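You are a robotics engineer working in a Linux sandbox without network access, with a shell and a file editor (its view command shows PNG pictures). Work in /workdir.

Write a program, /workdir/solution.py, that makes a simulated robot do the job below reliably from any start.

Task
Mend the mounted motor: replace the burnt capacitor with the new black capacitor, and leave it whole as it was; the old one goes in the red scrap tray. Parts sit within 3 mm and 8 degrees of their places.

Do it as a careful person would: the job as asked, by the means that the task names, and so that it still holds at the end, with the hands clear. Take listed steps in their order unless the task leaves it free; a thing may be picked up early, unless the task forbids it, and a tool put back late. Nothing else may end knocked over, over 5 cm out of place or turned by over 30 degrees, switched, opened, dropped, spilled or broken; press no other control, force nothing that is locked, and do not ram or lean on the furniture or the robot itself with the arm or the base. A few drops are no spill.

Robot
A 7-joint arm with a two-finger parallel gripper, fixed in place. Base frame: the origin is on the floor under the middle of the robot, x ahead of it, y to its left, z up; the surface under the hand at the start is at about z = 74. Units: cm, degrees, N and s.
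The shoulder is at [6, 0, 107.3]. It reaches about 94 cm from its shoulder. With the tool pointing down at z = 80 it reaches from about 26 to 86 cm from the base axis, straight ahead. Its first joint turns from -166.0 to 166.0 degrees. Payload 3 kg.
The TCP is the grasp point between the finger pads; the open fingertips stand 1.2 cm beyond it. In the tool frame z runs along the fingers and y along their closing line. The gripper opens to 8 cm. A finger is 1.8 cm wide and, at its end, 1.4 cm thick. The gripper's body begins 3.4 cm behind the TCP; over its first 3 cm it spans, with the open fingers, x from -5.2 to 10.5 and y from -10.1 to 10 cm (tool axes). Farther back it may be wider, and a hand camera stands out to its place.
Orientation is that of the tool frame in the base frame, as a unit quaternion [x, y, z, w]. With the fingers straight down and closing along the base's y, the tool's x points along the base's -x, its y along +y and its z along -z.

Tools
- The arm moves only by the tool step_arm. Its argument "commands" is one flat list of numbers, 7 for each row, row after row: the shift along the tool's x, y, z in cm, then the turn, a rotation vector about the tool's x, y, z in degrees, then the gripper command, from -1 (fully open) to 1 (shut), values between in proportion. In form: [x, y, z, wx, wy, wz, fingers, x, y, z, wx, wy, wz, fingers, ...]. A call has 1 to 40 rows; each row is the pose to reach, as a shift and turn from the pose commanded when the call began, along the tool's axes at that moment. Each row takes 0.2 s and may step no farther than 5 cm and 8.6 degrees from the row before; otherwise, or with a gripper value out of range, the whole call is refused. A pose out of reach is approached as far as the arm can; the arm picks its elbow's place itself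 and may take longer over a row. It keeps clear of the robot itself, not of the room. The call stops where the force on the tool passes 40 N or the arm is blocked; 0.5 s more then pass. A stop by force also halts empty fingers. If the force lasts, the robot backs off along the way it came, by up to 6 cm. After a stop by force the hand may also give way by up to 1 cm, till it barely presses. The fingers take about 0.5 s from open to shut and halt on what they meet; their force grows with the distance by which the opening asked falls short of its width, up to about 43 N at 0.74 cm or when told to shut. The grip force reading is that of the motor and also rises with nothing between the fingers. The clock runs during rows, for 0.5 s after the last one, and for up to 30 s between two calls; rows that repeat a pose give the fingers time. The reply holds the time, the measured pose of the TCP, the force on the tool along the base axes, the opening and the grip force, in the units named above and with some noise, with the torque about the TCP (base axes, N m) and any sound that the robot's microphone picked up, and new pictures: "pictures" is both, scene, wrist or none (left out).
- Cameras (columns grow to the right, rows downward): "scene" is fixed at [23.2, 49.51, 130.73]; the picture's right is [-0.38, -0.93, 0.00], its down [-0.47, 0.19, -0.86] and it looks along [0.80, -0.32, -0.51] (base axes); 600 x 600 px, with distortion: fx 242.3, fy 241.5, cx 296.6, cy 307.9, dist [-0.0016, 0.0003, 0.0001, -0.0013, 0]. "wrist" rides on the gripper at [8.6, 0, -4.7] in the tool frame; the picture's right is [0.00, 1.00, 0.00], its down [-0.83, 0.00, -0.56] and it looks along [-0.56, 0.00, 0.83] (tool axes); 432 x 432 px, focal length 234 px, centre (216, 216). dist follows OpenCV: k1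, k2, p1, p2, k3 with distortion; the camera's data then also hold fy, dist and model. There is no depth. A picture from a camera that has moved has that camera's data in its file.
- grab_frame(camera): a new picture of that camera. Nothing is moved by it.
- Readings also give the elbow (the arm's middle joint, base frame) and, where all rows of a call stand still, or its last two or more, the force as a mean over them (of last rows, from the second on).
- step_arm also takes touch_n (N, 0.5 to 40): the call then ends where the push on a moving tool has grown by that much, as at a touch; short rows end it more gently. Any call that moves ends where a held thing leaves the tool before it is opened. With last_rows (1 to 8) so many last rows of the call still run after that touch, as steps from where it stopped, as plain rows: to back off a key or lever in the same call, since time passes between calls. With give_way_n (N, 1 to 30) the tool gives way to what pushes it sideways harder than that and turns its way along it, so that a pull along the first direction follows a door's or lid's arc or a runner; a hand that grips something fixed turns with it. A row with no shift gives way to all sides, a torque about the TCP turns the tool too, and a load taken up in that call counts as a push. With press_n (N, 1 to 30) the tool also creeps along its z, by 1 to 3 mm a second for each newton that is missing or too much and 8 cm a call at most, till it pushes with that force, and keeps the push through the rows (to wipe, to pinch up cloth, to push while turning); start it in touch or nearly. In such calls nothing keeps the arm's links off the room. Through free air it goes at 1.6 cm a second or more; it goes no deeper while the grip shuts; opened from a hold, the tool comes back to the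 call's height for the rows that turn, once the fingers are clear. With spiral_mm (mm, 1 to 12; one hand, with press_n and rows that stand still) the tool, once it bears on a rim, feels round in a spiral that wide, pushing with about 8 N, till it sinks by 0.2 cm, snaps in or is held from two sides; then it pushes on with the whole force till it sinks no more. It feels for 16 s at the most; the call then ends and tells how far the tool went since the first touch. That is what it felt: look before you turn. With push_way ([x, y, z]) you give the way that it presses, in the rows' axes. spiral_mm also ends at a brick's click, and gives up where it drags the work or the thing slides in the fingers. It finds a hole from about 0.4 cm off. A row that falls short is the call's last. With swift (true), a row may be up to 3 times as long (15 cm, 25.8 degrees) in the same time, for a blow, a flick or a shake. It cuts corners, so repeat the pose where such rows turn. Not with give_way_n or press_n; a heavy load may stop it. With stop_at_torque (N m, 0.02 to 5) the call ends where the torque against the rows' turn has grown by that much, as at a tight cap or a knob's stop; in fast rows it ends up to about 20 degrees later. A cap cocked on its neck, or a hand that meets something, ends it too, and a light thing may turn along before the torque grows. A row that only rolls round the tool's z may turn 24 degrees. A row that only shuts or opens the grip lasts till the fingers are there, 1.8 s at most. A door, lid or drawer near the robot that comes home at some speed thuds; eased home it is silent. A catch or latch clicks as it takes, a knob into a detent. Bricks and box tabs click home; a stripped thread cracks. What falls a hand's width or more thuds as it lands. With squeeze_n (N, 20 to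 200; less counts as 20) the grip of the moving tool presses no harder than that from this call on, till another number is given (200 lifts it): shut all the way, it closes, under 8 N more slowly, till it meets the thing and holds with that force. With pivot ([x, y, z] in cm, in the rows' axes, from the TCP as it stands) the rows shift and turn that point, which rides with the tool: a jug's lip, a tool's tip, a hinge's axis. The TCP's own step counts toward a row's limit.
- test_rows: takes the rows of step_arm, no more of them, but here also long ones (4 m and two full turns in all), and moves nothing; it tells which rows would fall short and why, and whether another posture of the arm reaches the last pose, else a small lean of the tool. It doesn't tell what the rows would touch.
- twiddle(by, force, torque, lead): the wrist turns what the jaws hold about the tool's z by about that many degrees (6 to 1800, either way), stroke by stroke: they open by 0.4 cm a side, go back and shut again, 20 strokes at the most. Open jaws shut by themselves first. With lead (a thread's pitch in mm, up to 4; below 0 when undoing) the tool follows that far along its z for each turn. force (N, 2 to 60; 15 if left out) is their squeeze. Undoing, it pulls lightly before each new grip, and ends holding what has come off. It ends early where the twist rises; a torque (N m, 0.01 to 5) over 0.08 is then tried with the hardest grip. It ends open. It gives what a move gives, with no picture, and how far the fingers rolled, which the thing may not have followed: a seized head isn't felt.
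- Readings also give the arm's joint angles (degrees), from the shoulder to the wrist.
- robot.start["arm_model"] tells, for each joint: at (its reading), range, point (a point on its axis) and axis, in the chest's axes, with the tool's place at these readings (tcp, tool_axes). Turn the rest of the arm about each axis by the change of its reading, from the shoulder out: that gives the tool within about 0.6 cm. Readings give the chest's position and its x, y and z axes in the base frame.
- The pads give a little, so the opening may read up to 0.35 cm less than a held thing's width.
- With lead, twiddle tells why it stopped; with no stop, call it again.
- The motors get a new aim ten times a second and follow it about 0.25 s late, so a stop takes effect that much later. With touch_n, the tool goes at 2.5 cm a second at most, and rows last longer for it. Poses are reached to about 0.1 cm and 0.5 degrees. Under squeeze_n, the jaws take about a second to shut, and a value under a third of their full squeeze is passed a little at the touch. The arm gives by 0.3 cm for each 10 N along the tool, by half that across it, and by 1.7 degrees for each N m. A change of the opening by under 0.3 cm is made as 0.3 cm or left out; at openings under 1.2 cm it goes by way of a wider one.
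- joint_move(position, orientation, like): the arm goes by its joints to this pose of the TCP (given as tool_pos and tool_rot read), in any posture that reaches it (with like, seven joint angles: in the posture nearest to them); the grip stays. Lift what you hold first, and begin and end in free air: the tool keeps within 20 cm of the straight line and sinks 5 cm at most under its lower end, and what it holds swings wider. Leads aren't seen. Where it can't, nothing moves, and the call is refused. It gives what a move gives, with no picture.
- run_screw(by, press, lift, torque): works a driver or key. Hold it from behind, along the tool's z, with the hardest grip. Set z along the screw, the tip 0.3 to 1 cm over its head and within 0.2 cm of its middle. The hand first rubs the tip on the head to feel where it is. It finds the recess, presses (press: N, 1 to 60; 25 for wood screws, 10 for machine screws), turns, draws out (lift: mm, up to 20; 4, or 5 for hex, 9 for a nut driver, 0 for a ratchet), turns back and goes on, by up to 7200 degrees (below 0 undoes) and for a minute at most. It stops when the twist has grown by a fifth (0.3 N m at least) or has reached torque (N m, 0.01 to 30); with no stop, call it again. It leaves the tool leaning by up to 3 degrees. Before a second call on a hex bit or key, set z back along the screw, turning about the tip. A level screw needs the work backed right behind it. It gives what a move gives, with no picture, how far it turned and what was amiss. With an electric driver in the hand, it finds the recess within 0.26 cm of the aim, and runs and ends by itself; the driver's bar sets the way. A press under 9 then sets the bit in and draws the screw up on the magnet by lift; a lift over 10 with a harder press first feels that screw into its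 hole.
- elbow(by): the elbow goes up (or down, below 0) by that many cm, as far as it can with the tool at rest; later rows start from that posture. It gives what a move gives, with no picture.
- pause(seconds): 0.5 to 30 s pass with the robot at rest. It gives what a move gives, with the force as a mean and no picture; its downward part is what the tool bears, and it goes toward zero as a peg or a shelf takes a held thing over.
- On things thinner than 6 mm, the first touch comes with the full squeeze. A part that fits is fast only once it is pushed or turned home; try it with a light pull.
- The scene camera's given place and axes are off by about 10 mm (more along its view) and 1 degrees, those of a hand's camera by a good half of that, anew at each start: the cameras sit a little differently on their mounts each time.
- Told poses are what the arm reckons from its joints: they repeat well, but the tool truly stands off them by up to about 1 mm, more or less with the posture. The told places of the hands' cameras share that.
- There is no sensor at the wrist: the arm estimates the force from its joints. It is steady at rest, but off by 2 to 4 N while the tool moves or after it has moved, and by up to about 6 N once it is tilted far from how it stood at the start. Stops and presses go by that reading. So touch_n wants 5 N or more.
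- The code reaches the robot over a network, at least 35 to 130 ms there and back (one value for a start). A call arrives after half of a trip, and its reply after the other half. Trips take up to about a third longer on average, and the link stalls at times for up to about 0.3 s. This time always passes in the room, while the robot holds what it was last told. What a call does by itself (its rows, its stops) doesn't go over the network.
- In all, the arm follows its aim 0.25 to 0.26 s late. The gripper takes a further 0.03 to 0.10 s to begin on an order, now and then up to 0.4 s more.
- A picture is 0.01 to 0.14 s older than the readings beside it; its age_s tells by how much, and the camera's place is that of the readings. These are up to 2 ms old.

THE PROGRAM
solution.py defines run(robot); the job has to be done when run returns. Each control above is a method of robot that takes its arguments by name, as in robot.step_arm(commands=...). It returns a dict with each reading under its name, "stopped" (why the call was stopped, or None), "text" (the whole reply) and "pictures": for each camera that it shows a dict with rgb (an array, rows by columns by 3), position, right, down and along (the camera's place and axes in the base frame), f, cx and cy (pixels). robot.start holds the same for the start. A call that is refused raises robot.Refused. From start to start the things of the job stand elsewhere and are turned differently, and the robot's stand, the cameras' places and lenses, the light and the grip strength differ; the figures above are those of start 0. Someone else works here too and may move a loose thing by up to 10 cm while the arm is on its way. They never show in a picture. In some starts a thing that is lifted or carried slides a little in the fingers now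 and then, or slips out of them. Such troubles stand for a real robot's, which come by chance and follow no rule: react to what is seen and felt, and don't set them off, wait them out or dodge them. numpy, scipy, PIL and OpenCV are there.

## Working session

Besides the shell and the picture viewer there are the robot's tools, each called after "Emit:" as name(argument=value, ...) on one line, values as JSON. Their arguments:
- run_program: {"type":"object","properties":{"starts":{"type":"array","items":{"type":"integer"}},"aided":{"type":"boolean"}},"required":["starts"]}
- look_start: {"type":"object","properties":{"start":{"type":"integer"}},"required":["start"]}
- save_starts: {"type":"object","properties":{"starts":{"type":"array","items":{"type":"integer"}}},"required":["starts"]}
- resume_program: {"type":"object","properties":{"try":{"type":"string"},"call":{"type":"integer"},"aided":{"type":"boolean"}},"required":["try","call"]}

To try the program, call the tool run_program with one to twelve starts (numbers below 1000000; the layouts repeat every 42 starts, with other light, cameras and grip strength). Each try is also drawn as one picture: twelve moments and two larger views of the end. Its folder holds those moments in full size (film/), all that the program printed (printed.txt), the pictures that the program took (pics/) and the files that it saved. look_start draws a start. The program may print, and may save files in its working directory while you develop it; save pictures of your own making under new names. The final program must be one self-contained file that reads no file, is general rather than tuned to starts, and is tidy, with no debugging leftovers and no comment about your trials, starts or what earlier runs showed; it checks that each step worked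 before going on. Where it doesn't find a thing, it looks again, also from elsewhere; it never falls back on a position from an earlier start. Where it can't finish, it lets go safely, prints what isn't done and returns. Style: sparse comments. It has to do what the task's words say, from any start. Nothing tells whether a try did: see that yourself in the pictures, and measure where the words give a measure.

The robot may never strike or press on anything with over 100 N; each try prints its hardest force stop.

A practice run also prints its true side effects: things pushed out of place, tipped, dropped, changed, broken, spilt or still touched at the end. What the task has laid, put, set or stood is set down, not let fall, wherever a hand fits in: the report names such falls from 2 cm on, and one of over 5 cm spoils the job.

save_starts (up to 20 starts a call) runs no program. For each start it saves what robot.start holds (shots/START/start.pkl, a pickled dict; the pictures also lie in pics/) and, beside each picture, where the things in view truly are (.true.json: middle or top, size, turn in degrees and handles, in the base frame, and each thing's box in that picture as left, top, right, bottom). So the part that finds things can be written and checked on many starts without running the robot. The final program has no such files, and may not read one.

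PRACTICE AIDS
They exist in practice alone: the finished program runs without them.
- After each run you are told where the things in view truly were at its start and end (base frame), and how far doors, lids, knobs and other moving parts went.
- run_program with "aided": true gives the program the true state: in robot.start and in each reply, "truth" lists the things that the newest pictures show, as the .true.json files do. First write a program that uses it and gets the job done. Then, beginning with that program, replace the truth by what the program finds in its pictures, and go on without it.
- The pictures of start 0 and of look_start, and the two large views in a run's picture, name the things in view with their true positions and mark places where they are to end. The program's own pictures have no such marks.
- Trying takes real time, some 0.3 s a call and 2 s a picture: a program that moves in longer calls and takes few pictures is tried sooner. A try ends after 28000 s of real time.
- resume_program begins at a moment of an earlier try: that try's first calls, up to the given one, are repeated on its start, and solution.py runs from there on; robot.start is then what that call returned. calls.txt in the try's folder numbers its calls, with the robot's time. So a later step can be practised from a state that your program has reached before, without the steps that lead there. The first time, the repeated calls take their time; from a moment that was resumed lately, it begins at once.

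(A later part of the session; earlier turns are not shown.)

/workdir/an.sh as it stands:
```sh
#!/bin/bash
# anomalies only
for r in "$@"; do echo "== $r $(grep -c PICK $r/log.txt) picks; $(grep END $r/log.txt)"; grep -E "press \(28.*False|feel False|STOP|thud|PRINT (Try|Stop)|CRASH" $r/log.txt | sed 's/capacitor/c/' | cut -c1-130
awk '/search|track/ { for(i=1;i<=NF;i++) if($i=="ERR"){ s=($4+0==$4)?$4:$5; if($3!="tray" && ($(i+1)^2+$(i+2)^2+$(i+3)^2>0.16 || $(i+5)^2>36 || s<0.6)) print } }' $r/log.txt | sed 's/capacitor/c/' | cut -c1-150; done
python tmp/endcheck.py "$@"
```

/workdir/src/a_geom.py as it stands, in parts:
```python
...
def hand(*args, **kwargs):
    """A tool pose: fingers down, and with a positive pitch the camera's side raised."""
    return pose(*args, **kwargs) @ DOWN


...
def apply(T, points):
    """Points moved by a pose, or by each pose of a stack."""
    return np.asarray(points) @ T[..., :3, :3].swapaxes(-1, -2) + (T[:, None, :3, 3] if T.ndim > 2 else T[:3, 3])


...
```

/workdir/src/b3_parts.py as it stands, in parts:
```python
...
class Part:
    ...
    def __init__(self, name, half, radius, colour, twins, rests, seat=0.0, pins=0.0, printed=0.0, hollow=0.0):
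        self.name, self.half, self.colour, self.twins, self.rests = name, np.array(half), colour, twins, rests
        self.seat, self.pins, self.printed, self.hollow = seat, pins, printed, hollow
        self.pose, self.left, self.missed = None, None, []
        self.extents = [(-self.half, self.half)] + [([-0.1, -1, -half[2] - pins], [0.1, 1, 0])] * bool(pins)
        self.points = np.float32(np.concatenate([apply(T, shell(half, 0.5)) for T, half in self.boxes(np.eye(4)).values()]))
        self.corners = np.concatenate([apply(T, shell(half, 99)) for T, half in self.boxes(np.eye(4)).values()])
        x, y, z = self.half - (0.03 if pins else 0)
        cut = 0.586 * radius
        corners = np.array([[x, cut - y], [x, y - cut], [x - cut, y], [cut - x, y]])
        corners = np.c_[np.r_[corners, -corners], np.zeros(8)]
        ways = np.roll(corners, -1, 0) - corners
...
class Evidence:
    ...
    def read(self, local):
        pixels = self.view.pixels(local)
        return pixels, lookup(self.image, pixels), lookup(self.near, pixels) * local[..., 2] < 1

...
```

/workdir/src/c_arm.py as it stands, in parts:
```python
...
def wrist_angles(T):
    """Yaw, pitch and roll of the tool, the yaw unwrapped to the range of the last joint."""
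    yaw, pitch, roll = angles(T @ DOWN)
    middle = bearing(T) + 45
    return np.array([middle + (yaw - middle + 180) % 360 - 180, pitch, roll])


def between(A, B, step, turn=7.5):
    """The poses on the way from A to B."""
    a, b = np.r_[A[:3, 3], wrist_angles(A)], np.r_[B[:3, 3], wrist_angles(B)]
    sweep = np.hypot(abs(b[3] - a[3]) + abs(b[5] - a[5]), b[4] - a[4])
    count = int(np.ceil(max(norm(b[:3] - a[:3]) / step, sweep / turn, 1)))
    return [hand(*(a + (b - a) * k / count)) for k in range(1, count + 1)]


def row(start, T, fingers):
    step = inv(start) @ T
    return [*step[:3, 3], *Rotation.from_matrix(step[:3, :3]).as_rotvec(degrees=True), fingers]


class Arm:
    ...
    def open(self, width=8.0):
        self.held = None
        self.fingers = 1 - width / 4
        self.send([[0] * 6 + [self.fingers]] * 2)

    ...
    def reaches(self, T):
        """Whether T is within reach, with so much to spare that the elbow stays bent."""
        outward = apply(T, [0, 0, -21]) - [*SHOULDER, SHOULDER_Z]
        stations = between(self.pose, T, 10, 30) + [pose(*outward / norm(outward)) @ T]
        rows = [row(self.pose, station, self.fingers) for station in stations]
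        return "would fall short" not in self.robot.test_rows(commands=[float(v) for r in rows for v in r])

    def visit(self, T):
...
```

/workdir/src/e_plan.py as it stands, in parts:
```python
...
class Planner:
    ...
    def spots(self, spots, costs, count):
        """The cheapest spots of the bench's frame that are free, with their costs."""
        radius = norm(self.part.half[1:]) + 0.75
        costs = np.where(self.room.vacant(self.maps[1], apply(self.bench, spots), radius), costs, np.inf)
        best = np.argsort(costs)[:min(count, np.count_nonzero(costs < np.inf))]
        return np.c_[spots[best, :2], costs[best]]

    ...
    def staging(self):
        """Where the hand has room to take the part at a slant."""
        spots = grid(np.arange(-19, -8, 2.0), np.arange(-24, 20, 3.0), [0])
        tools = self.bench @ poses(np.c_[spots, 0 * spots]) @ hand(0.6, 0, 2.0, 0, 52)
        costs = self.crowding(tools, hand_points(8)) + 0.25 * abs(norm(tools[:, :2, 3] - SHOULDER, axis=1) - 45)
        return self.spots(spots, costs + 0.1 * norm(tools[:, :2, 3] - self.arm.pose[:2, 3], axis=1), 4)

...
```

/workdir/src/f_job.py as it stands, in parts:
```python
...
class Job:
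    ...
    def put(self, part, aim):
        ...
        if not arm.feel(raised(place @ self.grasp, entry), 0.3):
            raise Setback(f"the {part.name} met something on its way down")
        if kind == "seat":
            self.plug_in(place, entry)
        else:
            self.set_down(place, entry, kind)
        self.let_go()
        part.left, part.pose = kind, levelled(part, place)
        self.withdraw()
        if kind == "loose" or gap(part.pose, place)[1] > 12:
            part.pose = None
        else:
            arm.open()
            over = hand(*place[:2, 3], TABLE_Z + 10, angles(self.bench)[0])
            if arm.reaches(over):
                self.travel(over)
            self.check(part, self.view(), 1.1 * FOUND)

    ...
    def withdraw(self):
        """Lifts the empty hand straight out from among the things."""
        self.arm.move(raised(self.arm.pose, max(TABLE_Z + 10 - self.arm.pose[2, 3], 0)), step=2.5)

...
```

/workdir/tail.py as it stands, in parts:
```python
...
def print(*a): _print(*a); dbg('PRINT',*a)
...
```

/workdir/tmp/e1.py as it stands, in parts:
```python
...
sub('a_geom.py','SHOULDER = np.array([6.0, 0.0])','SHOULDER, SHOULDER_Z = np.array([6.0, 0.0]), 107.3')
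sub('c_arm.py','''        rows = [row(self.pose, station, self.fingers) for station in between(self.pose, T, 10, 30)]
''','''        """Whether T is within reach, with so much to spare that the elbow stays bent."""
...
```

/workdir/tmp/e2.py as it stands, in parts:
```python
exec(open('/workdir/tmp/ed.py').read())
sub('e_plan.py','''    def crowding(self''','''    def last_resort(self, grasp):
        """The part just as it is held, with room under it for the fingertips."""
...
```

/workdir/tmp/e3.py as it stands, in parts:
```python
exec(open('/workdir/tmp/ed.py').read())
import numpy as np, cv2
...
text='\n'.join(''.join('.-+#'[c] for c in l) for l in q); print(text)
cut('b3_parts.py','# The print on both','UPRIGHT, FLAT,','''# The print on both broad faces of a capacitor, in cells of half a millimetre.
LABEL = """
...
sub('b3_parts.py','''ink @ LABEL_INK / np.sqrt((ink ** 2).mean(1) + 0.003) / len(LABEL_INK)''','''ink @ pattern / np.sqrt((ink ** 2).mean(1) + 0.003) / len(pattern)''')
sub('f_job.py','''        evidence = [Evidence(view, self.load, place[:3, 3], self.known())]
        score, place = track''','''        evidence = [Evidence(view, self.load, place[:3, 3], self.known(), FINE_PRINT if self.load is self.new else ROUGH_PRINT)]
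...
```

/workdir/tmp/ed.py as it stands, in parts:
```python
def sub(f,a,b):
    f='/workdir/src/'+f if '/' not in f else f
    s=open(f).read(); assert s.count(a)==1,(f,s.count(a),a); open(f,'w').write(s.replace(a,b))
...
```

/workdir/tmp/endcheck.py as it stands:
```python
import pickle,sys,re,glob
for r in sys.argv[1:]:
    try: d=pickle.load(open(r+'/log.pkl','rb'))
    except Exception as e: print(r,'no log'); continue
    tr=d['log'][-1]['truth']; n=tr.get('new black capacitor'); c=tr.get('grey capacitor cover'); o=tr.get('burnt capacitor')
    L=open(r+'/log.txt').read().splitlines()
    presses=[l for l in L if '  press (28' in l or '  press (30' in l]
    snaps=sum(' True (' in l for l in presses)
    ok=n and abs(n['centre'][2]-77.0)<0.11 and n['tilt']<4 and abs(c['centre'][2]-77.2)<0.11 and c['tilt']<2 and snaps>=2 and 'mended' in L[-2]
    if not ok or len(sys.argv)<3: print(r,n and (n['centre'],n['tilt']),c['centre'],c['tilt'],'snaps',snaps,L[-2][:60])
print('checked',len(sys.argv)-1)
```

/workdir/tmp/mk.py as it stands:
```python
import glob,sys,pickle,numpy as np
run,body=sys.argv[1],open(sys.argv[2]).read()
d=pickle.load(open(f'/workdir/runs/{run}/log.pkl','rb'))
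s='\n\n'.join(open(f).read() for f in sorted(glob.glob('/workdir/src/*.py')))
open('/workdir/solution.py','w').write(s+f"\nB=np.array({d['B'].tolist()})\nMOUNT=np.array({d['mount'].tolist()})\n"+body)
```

Emit:
run_program(starts=[126,127,128,129,130,131,132,133,134,135,136,137], aided=true)

```text
start 126: the program ran to its end; ended at 289 s after 207 calls; force stops 0; side effects: none; picture: runs/059_start126/film.png
truly, at the start (base frame, cm): new black capacitor middle [67.9, 17.1, 75.0], turned -90.0 degrees; grey capacitor cover middle [60.7, 34.0, 77.2], turned -90.0 degrees; scrap tray top [64.4, 48.1, 74.4], turned -79.0 degrees; red scrap tray middle [64.4, 48.1, 75.5], turned -79.0 degrees
truly, at the end (base frame, cm): grey capacitor cover middle [60.7, 34.0, 77.2], turned -90.0 degrees; burnt capacitor middle [63.2, 47.7, 75.4], turned -79.0 degrees; scrap tray top [64.4, 48.1, 74.4], turned -79.0 degrees; red scrap tray middle [64.4, 48.1, 75.5], turned -79.0 degrees; green plug middle [54.3, 10.1, 74.6], turned 90.0 degrees; green lead middle [66.2, 10.1, 74.3]; leaflet middle [89.5, 49.1, 87.3], turned -100.0 degrees; brown plug middle [54.3, 5.9, 74.6], turned 90.0 degrees; brown lead middle [66.2, 5.9, 74.3]; green plug middle [78.1, 10.1, 74.6], turned 90.0 degrees; yellow plug middle [54.3, 1.7, 74.6], turned 90.0 degrees; brown plug middle [78.1, 5.9, 74.6], turned 90.0 degrees; yellow lead middle [66.2, 1.6, 74.3]; yellow plug middle [78.1, 1.7, 74.6], turned 90.0 degrees; blue plug middle [54.3, -2.5, 74.6], turned 90.0 degrees; blue lead middle [66.2, -2.5, 74.3]
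The motor is mended and the burnt capacitor is in the tray.

start 127: the program ran to its end; ended at 295 s after 197 calls; force stops 0; side effects: none; picture: runs/059_start127/film.png
truly, at the start (base frame, cm): new black capacitor middle [70.0, 9.4, 75.0], turned 58.0 degrees; grey capacitor cover middle [60.7, 29.0, 77.2], turned -90.0 degrees; scrap tray top [47.6, 38.2, 74.4], turned -69.0 degrees; green plug middle [54.3, 5.1, 74.6], turned 90.0 degrees; brown plug middle [54.3, 0.9, 74.6], turned 90.0 degrees; yellow plug middle [54.3, -3.3, 74.6], turned 90.0 degrees; blue plug middle [54.3, -7.5, 74.6], turned 90.0 degrees; green lead middle [66.2, 5.1, 74.3]; red scrap tray middle [47.6, 38.2, 75.5], turned -69.0 degrees; brown lead middle [66.2, 0.9, 74.3]; yellow lead middle [66.2, -3.4, 74.3]; blue lead middle [66.2, -7.5, 74.3]
truly, at the end (base frame, cm): grey capacitor cover middle [60.7, 29.0, 77.2], turned -90.0 degrees; burnt capacitor middle [47.0, 38.2, 75.4], turned -98.0 degrees; scrap tray top [47.6, 38.2, 74.4], turned -69.0 degrees; red scrap tray middle [47.6, 38.2, 75.5], turned -69.0 degrees; leaflet middle [86.0, 38.2, 87.3], turned -87.0 degrees; green plug middle [54.3, 5.1, 74.6], turned 90.0 degrees; green lead middle [66.2, 5.1, 74.3]; brown plug middle [54.3, 0.9, 74.6], turned 90.0 degrees; brown lead middle [66.2, 0.9, 74.3]; green plug middle [78.1, 5.1, 74.6], turned 90.0 degrees; yellow plug middle [54.3, -3.3, 74.6], turned 90.0 degrees; yellow lead middle [66.2, -3.4, 74.3]; brown plug middle [78.1, 0.9, 74.6], turned 90.0 degrees; yellow plug middle [78.1, -3.3, 74.6], turned 90.0 degrees; blue plug middle [54.3, -7.5, 74.6], turned 90.0 degrees; blue lead middle [66.2, -7.5, 74.3]
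The motor is mended and the burnt capacitor is in the tray.

start 128: the program ran to its end; ended at 315 s after 212 calls; force stops 0; side effects: none; picture: runs/059_start128/film.png
truly, at the start (base frame, cm): new black capacitor middle [46.5, 31.0, 75.0], turned 157.0 degrees; grey capacitor cover middle [60.7, 34.0, 77.2], turned -90.0 degrees; scrap tray top [58.8, 49.7, 74.4], turned -87.0 degrees
truly, at the end (base frame, cm): grey capacitor cover middle [60.7, 34.0, 77.2], turned -90.0 degrees; burnt capacitor middle [58.0, 49.7, 75.4], turned -88.0 degrees; scrap tray top [58.8, 49.8, 74.4], turned -87.0 degrees; red scrap tray middle [58.8, 49.8, 75.5], turned -87.0 degrees; leaflet middle [85.6, 45.4, 87.3], turned -82.0 degrees; green plug middle [54.3, 10.1, 74.6], turned 90.0 degrees; green lead middle [66.2, 10.1, 74.3]; brown plug middle [54.3, 5.9, 74.6], turned 90.0 degrees; brown lead middle [66.2, 5.9, 74.3]; green plug middle [78.1, 10.1, 74.6], turned 90.0 degrees; yellow plug middle [54.3, 1.7, 74.6], turned 90.0 degrees; brown plug middle [78.1, 5.9, 74.6], turned 90.0 degrees; yellow lead middle [66.2, 1.6, 74.3]; yellow plug middle [78.1, 1.7, 74.6], turned 90.0 degrees; blue plug middle [54.3, -2.5, 74.6], turned 90.0 degrees; blue lead middle [66.2, -2.5, 74.3]
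The motor is mended and the burnt capacitor is in the tray.

start 129: the program ran to its end; ended at 375 s after 246 calls; force stops 0; side effects: none; picture: runs/059_start129/film.png
truly, at the start (base frame, cm): new black capacitor middle [49.8, 36.3, 75.0], turned 166.0 degrees; grey capacitor cover middle [60.7, 39.0, 77.2], turned -90.0 degrees; scrap tray top [61.4, 51.6, 74.4], turned -67.0 degrees; blue plug middle [54.3, 2.5, 74.6], turned 90.0 degrees; yellow plug middle [54.3, 6.7, 74.6], turned 90.0 degrees; brown plug middle [54.3, 10.9, 74.6], turned 90.0 degrees; green plug middle [54.3, 15.1, 74.6], turned 90.0 degrees
truly, at the end (base frame, cm): grey capacitor cover middle [60.7, 39.0, 77.2], turned -90.0 degrees; burnt capacitor middle [60.3, 51.6, 75.4], turned -95.0 degrees; scrap tray top [61.5, 51.6, 74.4], turned -67.0 degrees; red scrap tray middle [61.5, 51.6, 75.5], turned -67.0 degrees; leaflet middle [86.5, 40.4, 87.3], turned -71.0 degrees; green plug middle [54.3, 15.1, 74.6], turned 90.0 degrees; green lead middle [66.2, 15.1, 74.3]; brown plug middle [54.3, 10.9, 74.6], turned 90.0 degrees; brown lead middle [66.2, 10.9, 74.3]; green plug middle [78.1, 15.1, 74.6], turned 90.0 degrees; yellow plug middle [54.3, 6.7, 74.6], turned 90.0 degrees; brown plug middle [78.1, 10.9, 74.6], turned 90.0 degrees; yellow lead middle [66.2, 6.6, 74.3]; yellow plug middle [78.1, 6.7, 74.6], turned 90.0 degrees; blue plug middle [54.3, 2.5, 74.6], turned 90.0 degrees; blue lead middle [66.2, 2.5, 74.3]
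Trying again: the new capacitor is not where it was.
The motor is mended and the burnt capacitor is in the tray.

start 130: the program ran to its end; ended at 357 s after 228 calls; force stops 0; side effects: none; picture: runs/059_start130/film.png
truly, at the start (base frame, cm): new black capacitor middle [73.8, 28.1, 75.2], turned -170.0 degrees; grey capacitor cover middle [65.7, 34.0, 77.2], turned -90.0 degrees; scrap tray top [66.6, 46.3, 74.4], turned -105.0 degrees
truly, at the end (base frame, cm): grey capacitor cover middle [65.7, 34.0, 77.2], turned -90.0 degrees; burnt capacitor middle [65.7, 46.2, 75.4], turned -74.0 degrees; scrap tray top [66.6, 46.3, 74.4], turned -105.0 degrees; red scrap tray middle [66.6, 46.3, 75.5], turned -105.0 degrees; green plug middle [59.3, 10.1, 74.6], turned 90.0 degrees; green lead middle [71.2, 10.1, 74.3]; leaflet middle [93.4, 48.4, 87.3], turned -79.0 degrees; brown plug middle [59.3, 5.9, 74.6], turned 90.0 degrees; brown lead middle [71.2, 5.9, 74.3]; green plug middle [83.1, 10.1, 74.6], turned 90.0 degrees; yellow plug middle [59.3, 1.7, 74.6], turned 90.0 degrees; brown plug middle [83.1, 5.9, 74.6], turned 90.0 degrees; yellow lead middle [71.2, 1.6, 74.3]; yellow plug middle [83.1, 1.7, 74.6], turned 90.0 degrees; blue plug middle [59.3, -2.5, 74.6], turned 90.0 degrees; blue lead middle [71.2, -2.5, 74.3]
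Trying again: the part slipped out of the fingers.
The motor is mended and the burnt capacitor is in the tray.

start 131: the program ran to its end; ended at 374 s after 275 calls; force stops 0; side effects: none; picture: runs/059_start131/film.png
truly, at the start (base frame, cm): new black capacitor middle [41.9, 33.9, 75.0], turned -81.0 degrees; grey capacitor cover middle [60.7, 34.0, 77.2], turned -90.0 degrees; scrap tray top [64.4, 51.0, 74.4], turned -89.0 degrees
truly, at the end (base frame, cm): grey capacitor cover middle [60.7, 34.0, 77.2], turned -90.0 degrees; burnt capacitor middle [62.7, 50.9, 75.4], turned -89.0 degrees; scrap tray top [64.4, 51.1, 74.4], turned -89.0 degrees; red scrap tray middle [64.4, 51.1, 75.5], turned -89.0 degrees; leaflet middle [86.8, 40.6, 87.3], turned -80.0 degrees; green plug middle [54.3, 10.1, 74.6], turned 90.0 degrees; green lead middle [66.2, 10.1, 74.3]; brown plug middle [54.3, 5.9, 74.6], turned 90.0 degrees; brown lead middle [66.2, 5.9, 74.3]; green plug middle [78.1, 10.1, 74.6], turned 90.0 degrees; yellow plug middle [54.3, 1.7, 74.6], turned 90.0 degrees; brown plug middle [78.1, 5.9, 74.6], turned 90.0 degrees; yellow lead middle [66.2, 1.6, 74.3]; yellow plug middle [78.1, 1.7, 74.6], turned 90.0 degrees; blue plug middle [54.3, -2.5, 74.6], turned 90.0 degrees; blue lead middle [66.2, -2.5, 74.3]
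The motor is mended and the burnt capacitor is in the tray.

start 132: the program ran to its end; ended at 452 s after 296 calls; force stops 0; side effects: none; picture: runs/059_start132/film.png
truly, at the start (base frame, cm): new black capacitor middle [79.3, 24.5, 75.0], turned 53.0 degrees; grey capacitor cover middle [70.7, 34.0, 77.2], turned -90.0 degrees; scrap tray top [64.7, 48.9, 74.4], turned -71.0 degrees; brown plug middle [64.3, 5.9, 74.6], turned 90.0 degrees; yellow plug middle [64.3, 1.7, 74.6], turned 90.0 degrees; green plug middle [64.3, 10.1, 74.6], turned 90.0 degrees; blue plug middle [64.3, -2.5, 74.6], turned 90.0 degrees
truly, at the end (base frame, cm): grey capacitor cover middle [70.7, 34.0, 77.2], turned -90.0 degrees; burnt capacitor middle [63.7, 49.0, 75.4], turned -103.0 degrees; scrap tray top [64.8, 48.9, 74.4], turned -71.0 degrees; red scrap tray middle [64.8, 48.9, 75.5], turned -71.0 degrees; leaflet middle [99.6, 39.2, 87.3], turned -81.0 degrees; green plug middle [64.3, 10.1, 74.6], turned 90.0 degrees; green lead middle [76.2, 10.1, 74.3]; brown plug middle [64.3, 5.9, 74.6], turned 90.0 degrees; brown lead middle [76.2, 5.9, 74.3]; green plug middle [88.1, 10.1, 74.6], turned 90.0 degrees; yellow plug middle [64.3, 1.7, 74.6], turned 90.0 degrees; brown plug middle [88.1, 5.9, 74.6], turned 90.0 degrees; yellow lead middle [76.2, 1.6, 74.3]; yellow plug middle [88.1, 1.7, 74.6], turned 90.0 degrees; blue plug middle [64.3, -2.5, 74.6], turned 90.0 degrees; blue lead middle [76.2, -2.6, 74.3]
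Trying again: the part slipped out of the fingers.
Trying again: the part slipped out of the fingers.
Trying again: the cover is not where it was.
The motor is mended and the burnt capacitor is in the tray.

start 133: the program ran to its end; ended at 320 s after 214 calls; force stops 0; side effects: none; picture: runs/059_start133/film.png
truly, at the start (base frame, cm): new black capacitor middle [42.2, 27.8, 75.0], turned -58.0 degrees; grey capacitor cover middle [60.7, 34.0, 77.2], turned -90.0 degrees; scrap tray top [68.2, 48.1, 74.4], turned -97.0 degrees; green plug middle [54.3, 10.1, 74.6], turned 90.0 degrees; brown plug middle [54.3, 5.9, 74.6], turned 90.0 degrees; yellow plug middle [54.3, 1.7, 74.6], turned 90.0 degrees; blue plug middle [54.3, -2.5, 74.6], turned 90.0 degrees
truly, at the end (base frame, cm): grey capacitor cover middle [60.7, 34.0, 77.2], turned -90.0 degrees; burnt capacitor middle [67.4, 48.4, 75.4], turned -96.0 degrees; scrap tray top [68.2, 48.2, 74.4], turned -97.0 degrees; red scrap tray middle [68.2, 48.2, 75.5], turned -97.0 degrees; leaflet middle [89.2, 35.6, 87.3], turned -98.0 degrees; green plug middle [54.3, 10.1, 74.6], turned 90.0 degrees; green lead middle [66.2, 10.1, 74.3]; brown plug middle [54.3, 5.9, 74.6], turned 90.0 degrees; brown lead middle [66.2, 5.9, 74.3]; green plug middle [78.1, 10.1, 74.6], turned 90.0 degrees; yellow plug middle [54.3, 1.7, 74.6], turned 90.0 degrees; brown plug middle [78.1, 5.9, 74.6], turned 90.0 degrees; yellow lead middle [66.2, 1.6, 74.3]; yellow plug middle [78.1, 1.7, 74.6], turned 90.0 degrees; blue plug middle [54.3, -2.5, 74.6], turned 90.0 degrees; blue lead middle [66.2, -2.6, 74.3]
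The motor is mended and the burnt capacitor is in the tray.

start 134: the program ran to its end; ended at 280 s after 198 calls; force stops 0; side effects: none; picture: runs/059_start134/film.png
truly, at the start (base frame, cm): new black capacitor middle [51.4, 22.5, 75.0], turned 120.0 degrees; grey capacitor cover middle [60.7, 24.0, 77.2], turned -90.0 degrees; scrap tray top [56.6, 37.3, 74.4], turned -92.0 degrees; red scrap tray middle [56.6, 37.3, 75.5], turned -92.0 degrees
truly, at the end (base frame, cm): grey capacitor cover middle [60.7, 24.0, 77.2], turned -90.0 degrees; burnt capacitor middle [57.2, 37.5, 75.4], turned -93.0 degrees; scrap tray top [56.6, 37.3, 74.4], turned -92.0 degrees; red scrap tray middle [56.6, 37.3, 75.5], turned -92.0 degrees; green plug middle [54.3, 0.1, 74.6], turned 90.0 degrees; green lead middle [66.2, 0.1, 74.3]; leaflet middle [92.2, 34.2, 87.3], turned -87.0 degrees; brown plug middle [54.3, -4.1, 74.6], turned 90.0 degrees; brown lead middle [66.2, -4.1, 74.3]; green plug middle [78.1, 0.1, 74.6], turned 90.0 degrees; yellow plug middle [54.3, -8.3, 74.6], turned 90.0 degrees; brown plug middle [78.1, -4.1, 74.6], turned 90.0 degrees; yellow plug middle [78.1, -8.3, 74.6], turned 90.0 degrees; blue plug middle [54.3, -12.5, 74.6], turned 90.0 degrees
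The motor is mended and the burnt capacitor is in the tray.

start 135: the program ran to its end; ended at 298 s after 204 calls; force stops 0; side effects: none; picture: runs/059_start135/film.png
truly, at the start (base frame, cm): new black capacitor middle [71.4, 13.2, 75.0], turned 160.0 degrees; grey capacitor cover middle [65.7, 24.0, 77.2], turned -90.0 degrees; scrap tray top [49.6, 32.6, 74.4], turned -175.0 degrees; red scrap tray middle [49.6, 32.6, 75.5], turned -175.0 degrees
truly, at the end (base frame, cm): grey capacitor cover middle [65.7, 24.0, 77.2], turned -90.0 degrees; burnt capacitor middle [50.0, 33.6, 75.4], turned -23.0 degrees; scrap tray top [49.6, 32.6, 74.4], turned -175.0 degrees; red scrap tray middle [49.6, 32.6, 75.5], turned -175.0 degrees; green plug middle [59.3, 0.1, 74.6], turned 90.0 degrees; green lead middle [71.2, 0.1, 74.3]; leaflet middle [97.3, 33.5, 87.3], turned -89.0 degrees; brown plug middle [59.3, -4.1, 74.6], turned 90.0 degrees; brown lead middle [71.2, -4.1, 74.3]; green plug middle [83.1, 0.1, 74.6], turned 90.0 degrees; yellow plug middle [59.3, -8.3, 74.6], turned 90.0 degrees; brown plug middle [83.1, -4.1, 74.6], turned 90.0 degrees; yellow lead middle [71.2, -8.4, 74.3]; yellow plug middle [83.1, -8.3, 74.6], turned 90.0 degrees; blue plug middle [59.3, -12.5, 74.6], turned 90.0 degrees; blue lead middle [71.2, -12.5, 74.3]
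The motor is mended and the burnt capacitor is in the tray.

start 136: the program ran to its end; ended at 308 s after 221 calls; force stops 0; side effects: none; picture: runs/059_start136/film.png
truly, at the start (base frame, cm): new black capacitor middle [65.4, 29.3, 75.0], turned 129.0 degrees; grey capacitor cover middle [60.7, 39.0, 77.2], turned -90.0 degrees; scrap tray top [66.1, 52.9, 74.4], turned -122.0 degrees; brown plug middle [54.3, 10.9, 74.6], turned 90.0 degrees; yellow plug middle [54.3, 6.7, 74.6], turned 90.0 degrees; green plug middle [54.3, 15.1, 74.6], turned 90.0 degrees; blue plug middle [54.3, 2.5, 74.6], turned 90.0 degrees; brown lead middle [66.2, 10.9, 74.3]; yellow lead middle [66.2, 6.6, 74.3]; green lead middle [66.2, 15.1, 74.3]; blue lead middle [66.2, 2.5, 74.3]
truly, at the end (base frame, cm): grey capacitor cover middle [60.7, 39.0, 77.2], turned -90.0 degrees; burnt capacitor middle [65.1, 53.2, 75.4], turned -95.0 degrees; scrap tray top [66.2, 52.9, 74.4], turned -122.0 degrees; red scrap tray middle [66.2, 52.9, 75.5], turned -122.0 degrees; leaflet middle [89.6, 42.4, 87.3], turned -95.0 degrees; green plug middle [54.3, 15.1, 74.6], turned 90.0 degrees; green lead middle [66.2, 15.1, 74.3]; brown plug middle [54.3, 10.9, 74.6], turned 90.0 degrees; brown lead middle [66.2, 10.9, 74.3]; green plug middle [78.1, 15.1, 74.6], turned 90.0 degrees; yellow plug middle [54.3, 6.7, 74.6], turned 90.0 degrees; brown plug middle [78.1, 10.9, 74.6], turned 90.0 degrees; yellow lead middle [66.2, 6.6, 74.3]; yellow plug middle [78.1, 6.7, 74.6], turned 90.0 degrees; blue plug middle [54.3, 2.5, 74.6], turned 90.0 degrees; blue lead middle [66.2, 2.5, 74.3]
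The motor is mended and the burnt capacitor is in the tray.

start 137: the program ran to its end; ended at 295 s after 198 calls; force stops 0; side effects: none; picture: runs/059_start137/film.png
truly, at the start (base frame, cm): new black capacitor middle [55.0, 33.2, 75.2], turned 72.0 degrees; grey capacitor cover middle [60.7, 34.0, 77.2], turned -90.0 degrees; scrap tray top [56.2, 45.6, 74.4], turned -78.0 degrees; red scrap tray middle [56.2, 45.6, 75.5], turned -78.0 degrees; green plug middle [54.3, 10.1, 74.6], turned 90.0 degrees
truly, at the end (base frame, cm): grey capacitor cover middle [60.7, 34.0, 77.2], turned -89.0 degrees; burnt capacitor middle [55.0, 45.6, 75.4], turned -82.0 degrees; scrap tray top [56.2, 45.7, 74.4], turned -78.0 degrees; red scrap tray middle [56.2, 45.7, 75.5], turned -78.0 degrees; leaflet middle [84.3, 36.0, 87.3], turned -79.0 degrees; green plug middle [54.3, 10.1, 74.6], turned 90.0 degrees; green lead middle [66.2, 10.1, 74.3]; brown plug middle [54.3, 5.9, 74.6], turned 90.0 degrees; brown lead middle [66.2, 5.9, 74.3]; green plug middle [78.1, 10.1, 74.6], turned 90.0 degrees; yellow plug middle [54.3, 1.7, 74.6], turned 90.0 degrees; brown plug middle [78.1, 5.9, 74.6], turned 90.0 degrees; yellow lead middle [66.2, 1.6, 74.3]; yellow plug middle [78.1, 1.7, 74.6], turned 90.0 degrees; blue plug middle [54.3, -2.5, 74.6], turned 90.0 degrees; blue lead middle [66.2, -2.5, 74.3]
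The motor is mended and the burnt capacitor is in the tray.
```

```bash
cd /workdir && ./an.sh runs/059_*
```

```text
== runs/059_start126 6 picks;  288.6 END cpu 59
== runs/059_start127 5 picks;  295.4 END cpu 63
== runs/059_start128 6 picks;  314.9 END cpu 59
 247.0   press (28,) {'spiral_mm': 3} False (-0.12 0.01 4.65|0.1 -1.1 -0.1) [-1.2, -0.6, 0.8] 3: it sank and bears again, or is he
== runs/059_start129 7 picks;  375.4 END cpu 83
  44.2 PRINT Trying again: the new c is not where it was.
 353.2   press (28,) {'spiral_mm': 3} False (0.03 -0.01 4.13|-0.2 -0.2 0.1) [-2.0, -1.4, 3.8] 3: it sank and bears again, or is he
  44.2   track new c -0.81 (-11.19 -0.72 0.97|yaw -113.4 tilt 90.0 roll 0.0) d 1.62 9.9 ERR -2.83 -7.47 -0.01 tilt 0.0 v 8
== runs/059_start130 7 picks;  356.9 END cpu 73
  59.0 PRINT Trying again: the part slipped out of the fingers.
== runs/059_start131 8 picks;  373.7 END cpu 69
 304.8   press (28,) {'spiral_mm': 3} False (-0.12 -0.04 4.63|0.3 -0.5 1.5) [1.1, 0.6, -2.4] 3: it sank and bears again, or is hel
== runs/059_start132 9 picks;  451.6 END cpu 99
  85.1 PRINT Trying again: the part slipped out of the fingers.
 176.4 PRINT Trying again: the part slipped out of the fingers.
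 376.0 PRINT Trying again: the cover is not where it was.
 376.0   track cover -0.87 (-10.92 2.58 2.35|yaw 1.1 tilt 0.0 roll 0.0) d 0.37 0.7 ERR 5.87 -5.88 0.05 tilt 0.0 v 53
== runs/059_start133 6 picks;  319.8 END cpu 66
== runs/059_start134 6 picks;  280.3 END cpu 58
== runs/059_start135 6 picks;  297.8 END cpu 56
== runs/059_start136 6 picks;  307.5 END cpu 69
== runs/059_start137 6 picks;  295.1 END cpu 57
checked 12
```

```bash
cd /workdir && awk '$1>335' runs/059_start129/log.txt | cut -c1-220; grep -E "PICK|PLACE" runs/059_start131/log.txt | cut -c1-140
```

```text
 337.0   carried (0.10 0.05 8.83|0.0 0.0 0.5) bottom 5.6
 337.0   track cover 1.32 (0.07 0.05 7.96|yaw 0.1 tilt 0.0 roll 0.7) d 0.06 0.0 ERR -0.09 0.02 0.08 tilt -1.0 v 48
 340.4   feel True left 0.06 (-0.07 -0.01 5.83|0.0 -0.2 -0.7) [1.0, -0.6, 0.6]  
 340.4   track cover 1.10 (-0.11 -0.02 4.96|yaw -0.1 tilt 0.0 roll -0.4) d 0.01 0.0 ERR -0.07 0.05 -0.01 tilt -1.0 v 49
 353.2   press (28,) {'spiral_mm': 3} False (0.03 -0.01 4.13|-0.2 -0.2 0.1) [-2.0, -1.4, 3.8] 3: it sank and bears again, or is held from two sides; the c 
 353.2   track cover 0.95 (-0.01 -0.00 3.27|yaw -1.5 tilt 0.0 roll 0.3) d 0.02 0.3 ERR -0.08 0.06 -0.00 tilt 0.0 v 50
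 357.2   press (30, 12) {} True (0.03 0.01 3.99|-0.1 -0.6 0.2) [-9.3, -5.5, 30.0]  snap
 362.1     letgo 1.05
 362.1     letgo 0.44
 362.1     letgo 0.32
 366.8   track cover 1.14 (-0.01 0.03 3.15|yaw -0.4 tilt 0.0 roll 0.0) d 0.03 0.4 ERR -0.08 0.09 -0.03 tilt 0.0 v 52
 370.1   track burnt capacitor 1.14 (-0.83 12.65 1.41|yaw -5.8 tilt 90.0 roll 0.0) d 0.01 0.6 ERR -0.04 0.06 0.04 tilt 0.0 v 53
 373.5   track cover 1.09 (0.02 0.01 3.15|yaw -0.3 tilt 0.0 roll 0.0) d 0.02 0.3 ERR -0.05 0.07 -0.03 tilt 0.0 v 54
 375.4 PRINT The motor is mended and the burnt capacitor is in the tray.
 375.4 END cpu 83
  18.8 PICK new capacitor block hand (-19.28 -0.18 1.69|9.3 2.6 3.0) off [0.62 0.   0.  ] w 3.8 5.6 refused 1 cpu 0.7
  47.2 PLACE new capacitor table (-19.00 -6.00 1.05|yaw -180.0 tilt 90.0 roll 0.0) hand (-18.99 -6.03 1.69|180.0 0.0 0.0) cpu 0.0
  54.0 PLACE new capacitor table (-19.00 -6.00 1.05|yaw -180.0 tilt 90.0 roll 0.0) hand (-18.77 -5.98 1.83|-177.9 2.6 2.6) cpu 0.0
  67.9 PICK new capacitor block hand (-18.87 -5.95 1.67|-179.7 0.0 0.0) off [0.62 0.   0.  ] w 3.8 5.6 refused 4 cpu 0.8
  83.3 PLACE new capacitor table (-19.00 -6.00 1.05|yaw -180.0 tilt 90.0 roll 0.0) hand (-19.01 -6.05 1.67|180.0 0.0 0.0) cpu 0.0
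  95.8 PICK new capacitor block hand (-18.95 -5.97 1.67|179.4 0.0 0.0) off [0.62 0.   0.  ] w 3.8 5.6 refused 4 cpu 0.8
 113.0 PLACE new capacitor table (-19.00 -6.00 1.05|yaw -180.0 tilt 90.0 roll 0.0) hand (-18.98 -6.00 1.63|180.0 0.0 0.0) cpu 0.0
 132.4 PICK new capacitor block hand (-18.16 -6.03 1.67|-0.0 52.0 -0.0) off [0.62 0.   0.93] w 3.8 5.6 refused 0 cpu 0.3
 147.5 PLACE new capacitor block (-3.00 -12.50 2.60|yaw 180.0 tilt 0.0 roll 0.0) hand (-3.63 -12.48 3.56|-0.0 -38.0 0.0) cpu 0.0
 174.0 PICK cover park hand (0.00 0.00 4.09|-0.0 0.0 0.0) off [0.   0.   0.94] w 5.6 7.3999999999999995 refused 0 cpu 0.5
 191.1 PLACE cover park (-9.50 3.00 2.40|yaw 0.0 tilt 0.0 roll 0.0) hand (-9.49 3.06 3.39|-0.0 0.0 0.0) cpu 0.2
 215.1 PICK burnt capacitor tray hand (0.00 0.00 4.33|-0.0 0.0 0.0) off [0.   0.   0.93] w 3.8 5.6 refused 0 cpu 0.3
 231.7 PLACE burnt capacitor tray (3.00 16.87 2.68|yaw 0.4 tilt 24.0 roll 0.0) hand (2.60 16.90 3.53|0.4 -24.0 0.0) cpu 0.0
 260.3 PICK new capacitor seat hand (-3.15 -12.38 3.53|0.1 0.0 0.0) off [0.   0.   0.93] w 3.8 5.6 refused 0 cpu 0.1
 284.7 PLACE new capacitor seat (0.00 0.00 3.40|yaw 180.0 tilt 0.0 roll 0.0) hand (0.02 -0.02 4.34|-0.0 0.0 0.0) cpu 0.0
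 320.1 PICK cover seat hand (-9.57 3.05 3.34|0.2 0.0 0.0) off [0.   0.   0.94] w 5.6 7.3999999999999995 refused 0 cpu 0.6
 336.3 PLACE cover seat (0.00 0.00 3.15|yaw 0.0 tilt 0.0 roll 0.0) hand (-0.00 -0.09 4.13|-0.0 0.0 0.0) cpu 0.0
```

```bash
cd /workdir && awk '$2>60 && $2<70' runs/059_start131/calls.txt | tr '\n' ';'; awk '$2>122 && $2<135' runs/059_start131/calls.txt | tr '\n' ';'; awk '$1>55 && $1<135' runs/059_start131/log.txt | grep -E "shut|track" | cut -c1-130; grep -h "refused [2-9]" runs/0[45]*/log.txt | cut -c1-150 | tail -20
```

```text
42 60.2 s step_arm;43 62.3 s step_arm;44 63.5 s step_arm;45 64.7 s step_arm;46 64.8 s grab_frame;47 66.7 s step_arm;48 67.9 s step_arm;49 68.0 s test_rows;50 68.2 s grab_frame;51 69.1 s test_rows;52 69.7 s test_rows;53 69.8 s test_rows;54 69.9 s test_rows;106 122.1 s grab_frame;107 123.9 s step_arm;108 125.2 s step_arm;109 125.3 s test_rows;110 130.9 s step_arm;111 132.4 s step_arm;112 132.5 s grab_frame;113 133.4 s test_rows;114 133.5 s test_rows;  57.2   track new capacitor 2.91 (-19.04 -5.97 2.33|yaw 179.7 tilt 89.8 roll -0.1) d 0.00 0.0 ERR -0.19 -0.05 -0.13 tilt -0.2 v 1
  67.9   track new capacitor 1.94 (-18.87 -5.95 1.05|yaw -179.7 tilt 90.0 roll 0.0) d 0.13 0.3 ERR -0.03 0.06 0.00 tilt 0.0 v 13
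  74.8   track new capacitor 1.85 (-18.88 -5.99 1.05|yaw 180.0 tilt 90.0 roll 0.0) d 0.03 0.3 ERR -0.04 0.03 0.00 tilt 0.0 v 14
  76.5   track new capacitor 1.68 (-18.88 -5.99 1.05|yaw -179.6 tilt 90.0 roll 0.0) d 0.01 0.4 ERR -0.04 0.02 0.00 tilt 0.0 v 15
  81.7   shut 3.74 [17.1, 26.9, 15.5, 141.8, -31.0, 14.2, -119.4]
  85.0   track new capacitor 2.62 (-19.09 -6.06 2.35|yaw -179.9 tilt 90.1 roll -0.5) d 0.08 0.0 ERR -0.14 0.06 -0.10 tilt 0.1 v 16
  95.8   track new capacitor 1.94 (-18.95 -5.97 1.05|yaw 179.4 tilt 90.0 roll 0.0) d 0.06 0.6 ERR -0.00 -0.05 0.00 tilt 0.0 v 18
 102.6   track new capacitor 1.86 (-18.96 -5.95 1.05|yaw 179.7 tilt 90.0 roll 0.0) d 0.02 0.3 ERR -0.01 -0.03 0.00 tilt 0.0 v 19
 104.2   track new capacitor 1.74 (-18.95 -5.97 1.05|yaw 179.9 tilt 90.0 roll 0.0) d 0.02 0.2 ERR 0.00 -0.05 0.00 tilt 0.0 v 20
 111.5   shut 3.74 [15.6, 27.2, 16.6, 141.8, -32.3, 13.9, -117.6]
 114.7   track new capacitor 2.57 (-19.09 -6.07 2.39|yaw -179.6 tilt 89.8 roll 0.5) d 0.07 0.0 ERR -0.15 0.04 -0.06 tilt -0.2 v 21
 132.4   track new capacitor 2.07 (-19.09 -6.03 1.05|yaw 180.0 tilt 90.0 roll 0.0) d 0.09 0.0 ERR -0.14 -0.01 0.00 tilt 0.0 v 23
  18.6 PICK new capacitor block hand (6.74 -16.92 1.59|0.1 -0.0 0.0) off [0.62 0.   0.  ] w 3.8 5.6 refused 4 cpu 0.9
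  17.5 PICK new capacitor block hand (-8.38 -3.30 1.58|175.5 4.0 0.5) off [0.62 0.   0.  ] w 3.8 5.6 refused 3 cpu 0.7
  17.0 PICK new capacitor block hand (-8.43 -18.97 1.62|19.7 -2.0 -0.3) off [0.62 0.   0.  ] w 3.8 5.6 refused 3 cpu 0.8
 169.9 PICK burnt capacitor tray hand (-0.02 0.14 4.59|-177.7 10.0 0.4) off [ 0.    0.   -0.93] w 3.8 5.6 refused 5 cpu 1.0
  70.0 PICK new capacitor block hand (-18.97 -9.02 1.58|179.7 -0.0 0.0) off [0.62 0.   0.  ] w 3.8 5.6 refused 4 cpu 0.7
  68.3 PICK new capacitor block hand (-18.93 -9.00 1.65|-179.7 -0.0 0.0) off [0.62 0.   0.  ] w 3.8 5.6 refused 4 cpu 0.7
  17.7 PICK new capacitor block hand (7.88 -10.44 1.63|52.5 -22.0 0.0) off [ 0.62  1.18 -0.45] w 3.9 5.7 refused 7 cpu 3.1
  17.8 PICK new capacitor block hand (7.87 -10.46 1.62|52.8 -20.0 -0.0) off [ 0.62  1.18 -0.45] w 3.9 5.7 refused 6 cpu 2.5
 105.7 PICK new capacitor block hand (-18.89 -6.05 1.59|-179.9 -0.0 0.0) off [0.62 0.   0.  ] w 3.8 5.6 refused 2 cpu 0.7
  17.2 PICK new capacitor block hand (-8.38 -3.29 1.58|175.7 4.0 0.0) off [0.62 0.   0.  ] w 3.8 5.6 refused 3 cpu 0.6
  17.7 PICK new capacitor block hand (-12.51 9.03 1.63|17.4 -0.0 0.0) off [0.62 0.   0.  ] w 3.8 5.6 refused 4 cpu 0.7
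  71.6 PICK new capacitor block hand (-18.79 -6.01 1.65|179.9 -0.0 0.0) off [0.62 0.   0.  ] w 3.8 5.6 refused 4 cpu 0.9
  67.9 PICK new capacitor block hand (-18.87 -5.95 1.67|-179.7 0.0 0.0) off [0.62 0.   0.  ] w 3.8 5.6 refused 4 cpu 0.8
  95.8 PICK new capacitor block hand (-18.95 -5.97 1.67|179.4 0.0 0.0) off [0.62 0.   0.  ] w 3.8 5.6 refused 4 cpu 0.8
  47.1 PICK new capacitor block hand (7.87 -10.46 1.62|52.6 -20.0 -0.0) off [ 0.62  1.18 -0.45] w 3.9 5.7 refused 6 cpu 2.8
```

```bash
cd /workdir && cat > tmp/b1.py <<'E'
def run(robot):
    arm=Arm(robot); print(arm.reply['joint angles'], wrist_angles(arm.pose))
    for yaw in (0,-10,-40):
        T=B@hand(-19,-6,10,yaw)
        rows=np.array([row(arm.pose,s,-1) for s in between(arm.pose,T,10,30)])
        print(yaw,np.round(rows[:,5]), robot.test_rows(commands=rows.ravel().tolist())['text'][:260])
        for a,b in zip(rows,rows[1:]):
            if a[3:6]@b[3:6]<-8100: b[3:6]*=1-360/norm(b[3:6])
        print(yaw,np.round(rows[:,5]), robot.test_rows(commands=rows.ravel().tolist())['text'][:260])
E
python tmp/mk.py 059_start131 tmp/b1.py
```

```text
(no output)
```

Emit:
resume_program(try="059_start131", call=48, aided=true)

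```text
start 131: the program ran to its end; ended at 69 s after 6 calls; force stops 0; side effects: none; picture: runs/060_start131/film.png
truly, at the start (base frame, cm): new black capacitor middle [41.9, 33.9, 75.0], turned -81.0 degrees; grey capacitor cover middle [60.7, 34.0, 77.2], turned -90.0 degrees; scrap tray top [64.4, 51.0, 74.4], turned -89.0 degrees
truly, at the end (base frame, cm): new black capacitor middle [41.3, 28.0, 75.0], turned 91.0 degrees; grey capacitor cover middle [60.7, 34.0, 77.2], turned -90.0 degrees; scrap tray top [64.4, 51.0, 74.4], turned -89.0 degrees; green plug middle [54.3, 10.1, 74.6], turned 90.0 degrees; brown plug middle [54.3, 5.9, 74.6], turned 90.0 degrees; yellow plug middle [54.3, 1.7, 74.6], turned 90.0 degrees; green lead middle [66.2, 10.1, 74.3]; red scrap tray middle [64.4, 51.0, 75.5], turned -89.0 degrees; blue plug middle [54.3, -2.5, 74.6], turned 90.0 degrees; brown lead middle [66.2, 5.9, 74.3]; yellow lead middle [66.2, 1.6, 74.3]; blue lead middle [66.2, -2.5, 74.3]; green plug middle [78.1, 10.1, 74.6], turned 90.0 degrees; brown plug middle [78.1, 5.9, 74.6], turned 90.0 degrees
[10.4, 12.4, 25.7, 145.5, -21.9, 24.6, -126.7] [182.35129899   2.35103999   2.80067535]
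0 [  26.   52.   78.  104.  130.  156. -178.] would fall short: row 7 (row 7: joint 7 at its end (1 is at the shoulder); short by 0.1 cm and 61.0 degrees; another posture of the arm reaches the last pose)
0 [ 26.  52.  78. 104. 130. 156. 182.] every row is in reach
-10 [  27.   55.   82.  110.  137.  165. -168.] would fall short: row 7 (row 7: joint 7 at its end (1 is at the shoulder); short by 0.0 cm and 52.0 degrees; another posture of the arm reaches the last pose)
-10 [ 27.  55.  82. 110. 137. 165. 192.] every row is in reach
-40 [  28.   55.   83.  111.  139.  167. -165. -138.] would fall short: row 7, 8 (row 7: joint 7 at its end (1 is at the shoulder); short by 0.0 cm and 50.0 degrees; another posture of the arm reaches the last pose)
-40 [ 28.  55.  83. 111. 139. 167. 194. 222.] every row is in reach
```

```bash
cd /workdir && cat > tmp/e4.py <<'E'
exec(open('/workdir/tmp/ed.py').read())
sub('c_arm.py','''        rows = [row(self.pose, station, self.fingers) for station in stations]
        return "would fall short" not in self.robot.test_rows(commands=[float(v) for r in rows for v in r])
''','''        rows = np.array([row(self.pose, station, self.fingers) for station in stations])
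        for before, turn in zip(rows[:, 3:6], rows[1:, 3:6]):
            if norm(turn - before) > 180:
                turn *= 1 - 360 / norm(turn)
        return "would fall short" not in self.robot.test_rows(commands=rows.ravel().tolist())
''')
sub('b3_parts.py','self.pose, self.left, self.missed = None, None, []','self.pose, self.left, self.missed, self.staged = None, None, [], []')
sub('e_plan.py','''        """Where the hand has room to take the part at a slant."""
''','''        """Where the hand has room to take the part at a slant; rather not where it has lain before."""
''')
sub('e_plan.py','''        return self.spots(spots, costs + 0.1 *''','''        for T in self.part.staged:
            costs += 2 * (norm(apply(self.bench, spots) - T[:3, 3], axis=1) < 5)
        return self.spots(spots, costs + 0.1 *''')
sub('f_job.py','''        self.withdraw()
        if kind == "loose"''','''        if kind == "table":
            part.staged.append(place)
        self.withdraw()
        if kind == "loose"''')
E
python tmp/e4.py && ./build.sh
```

```text
1477 lines
```

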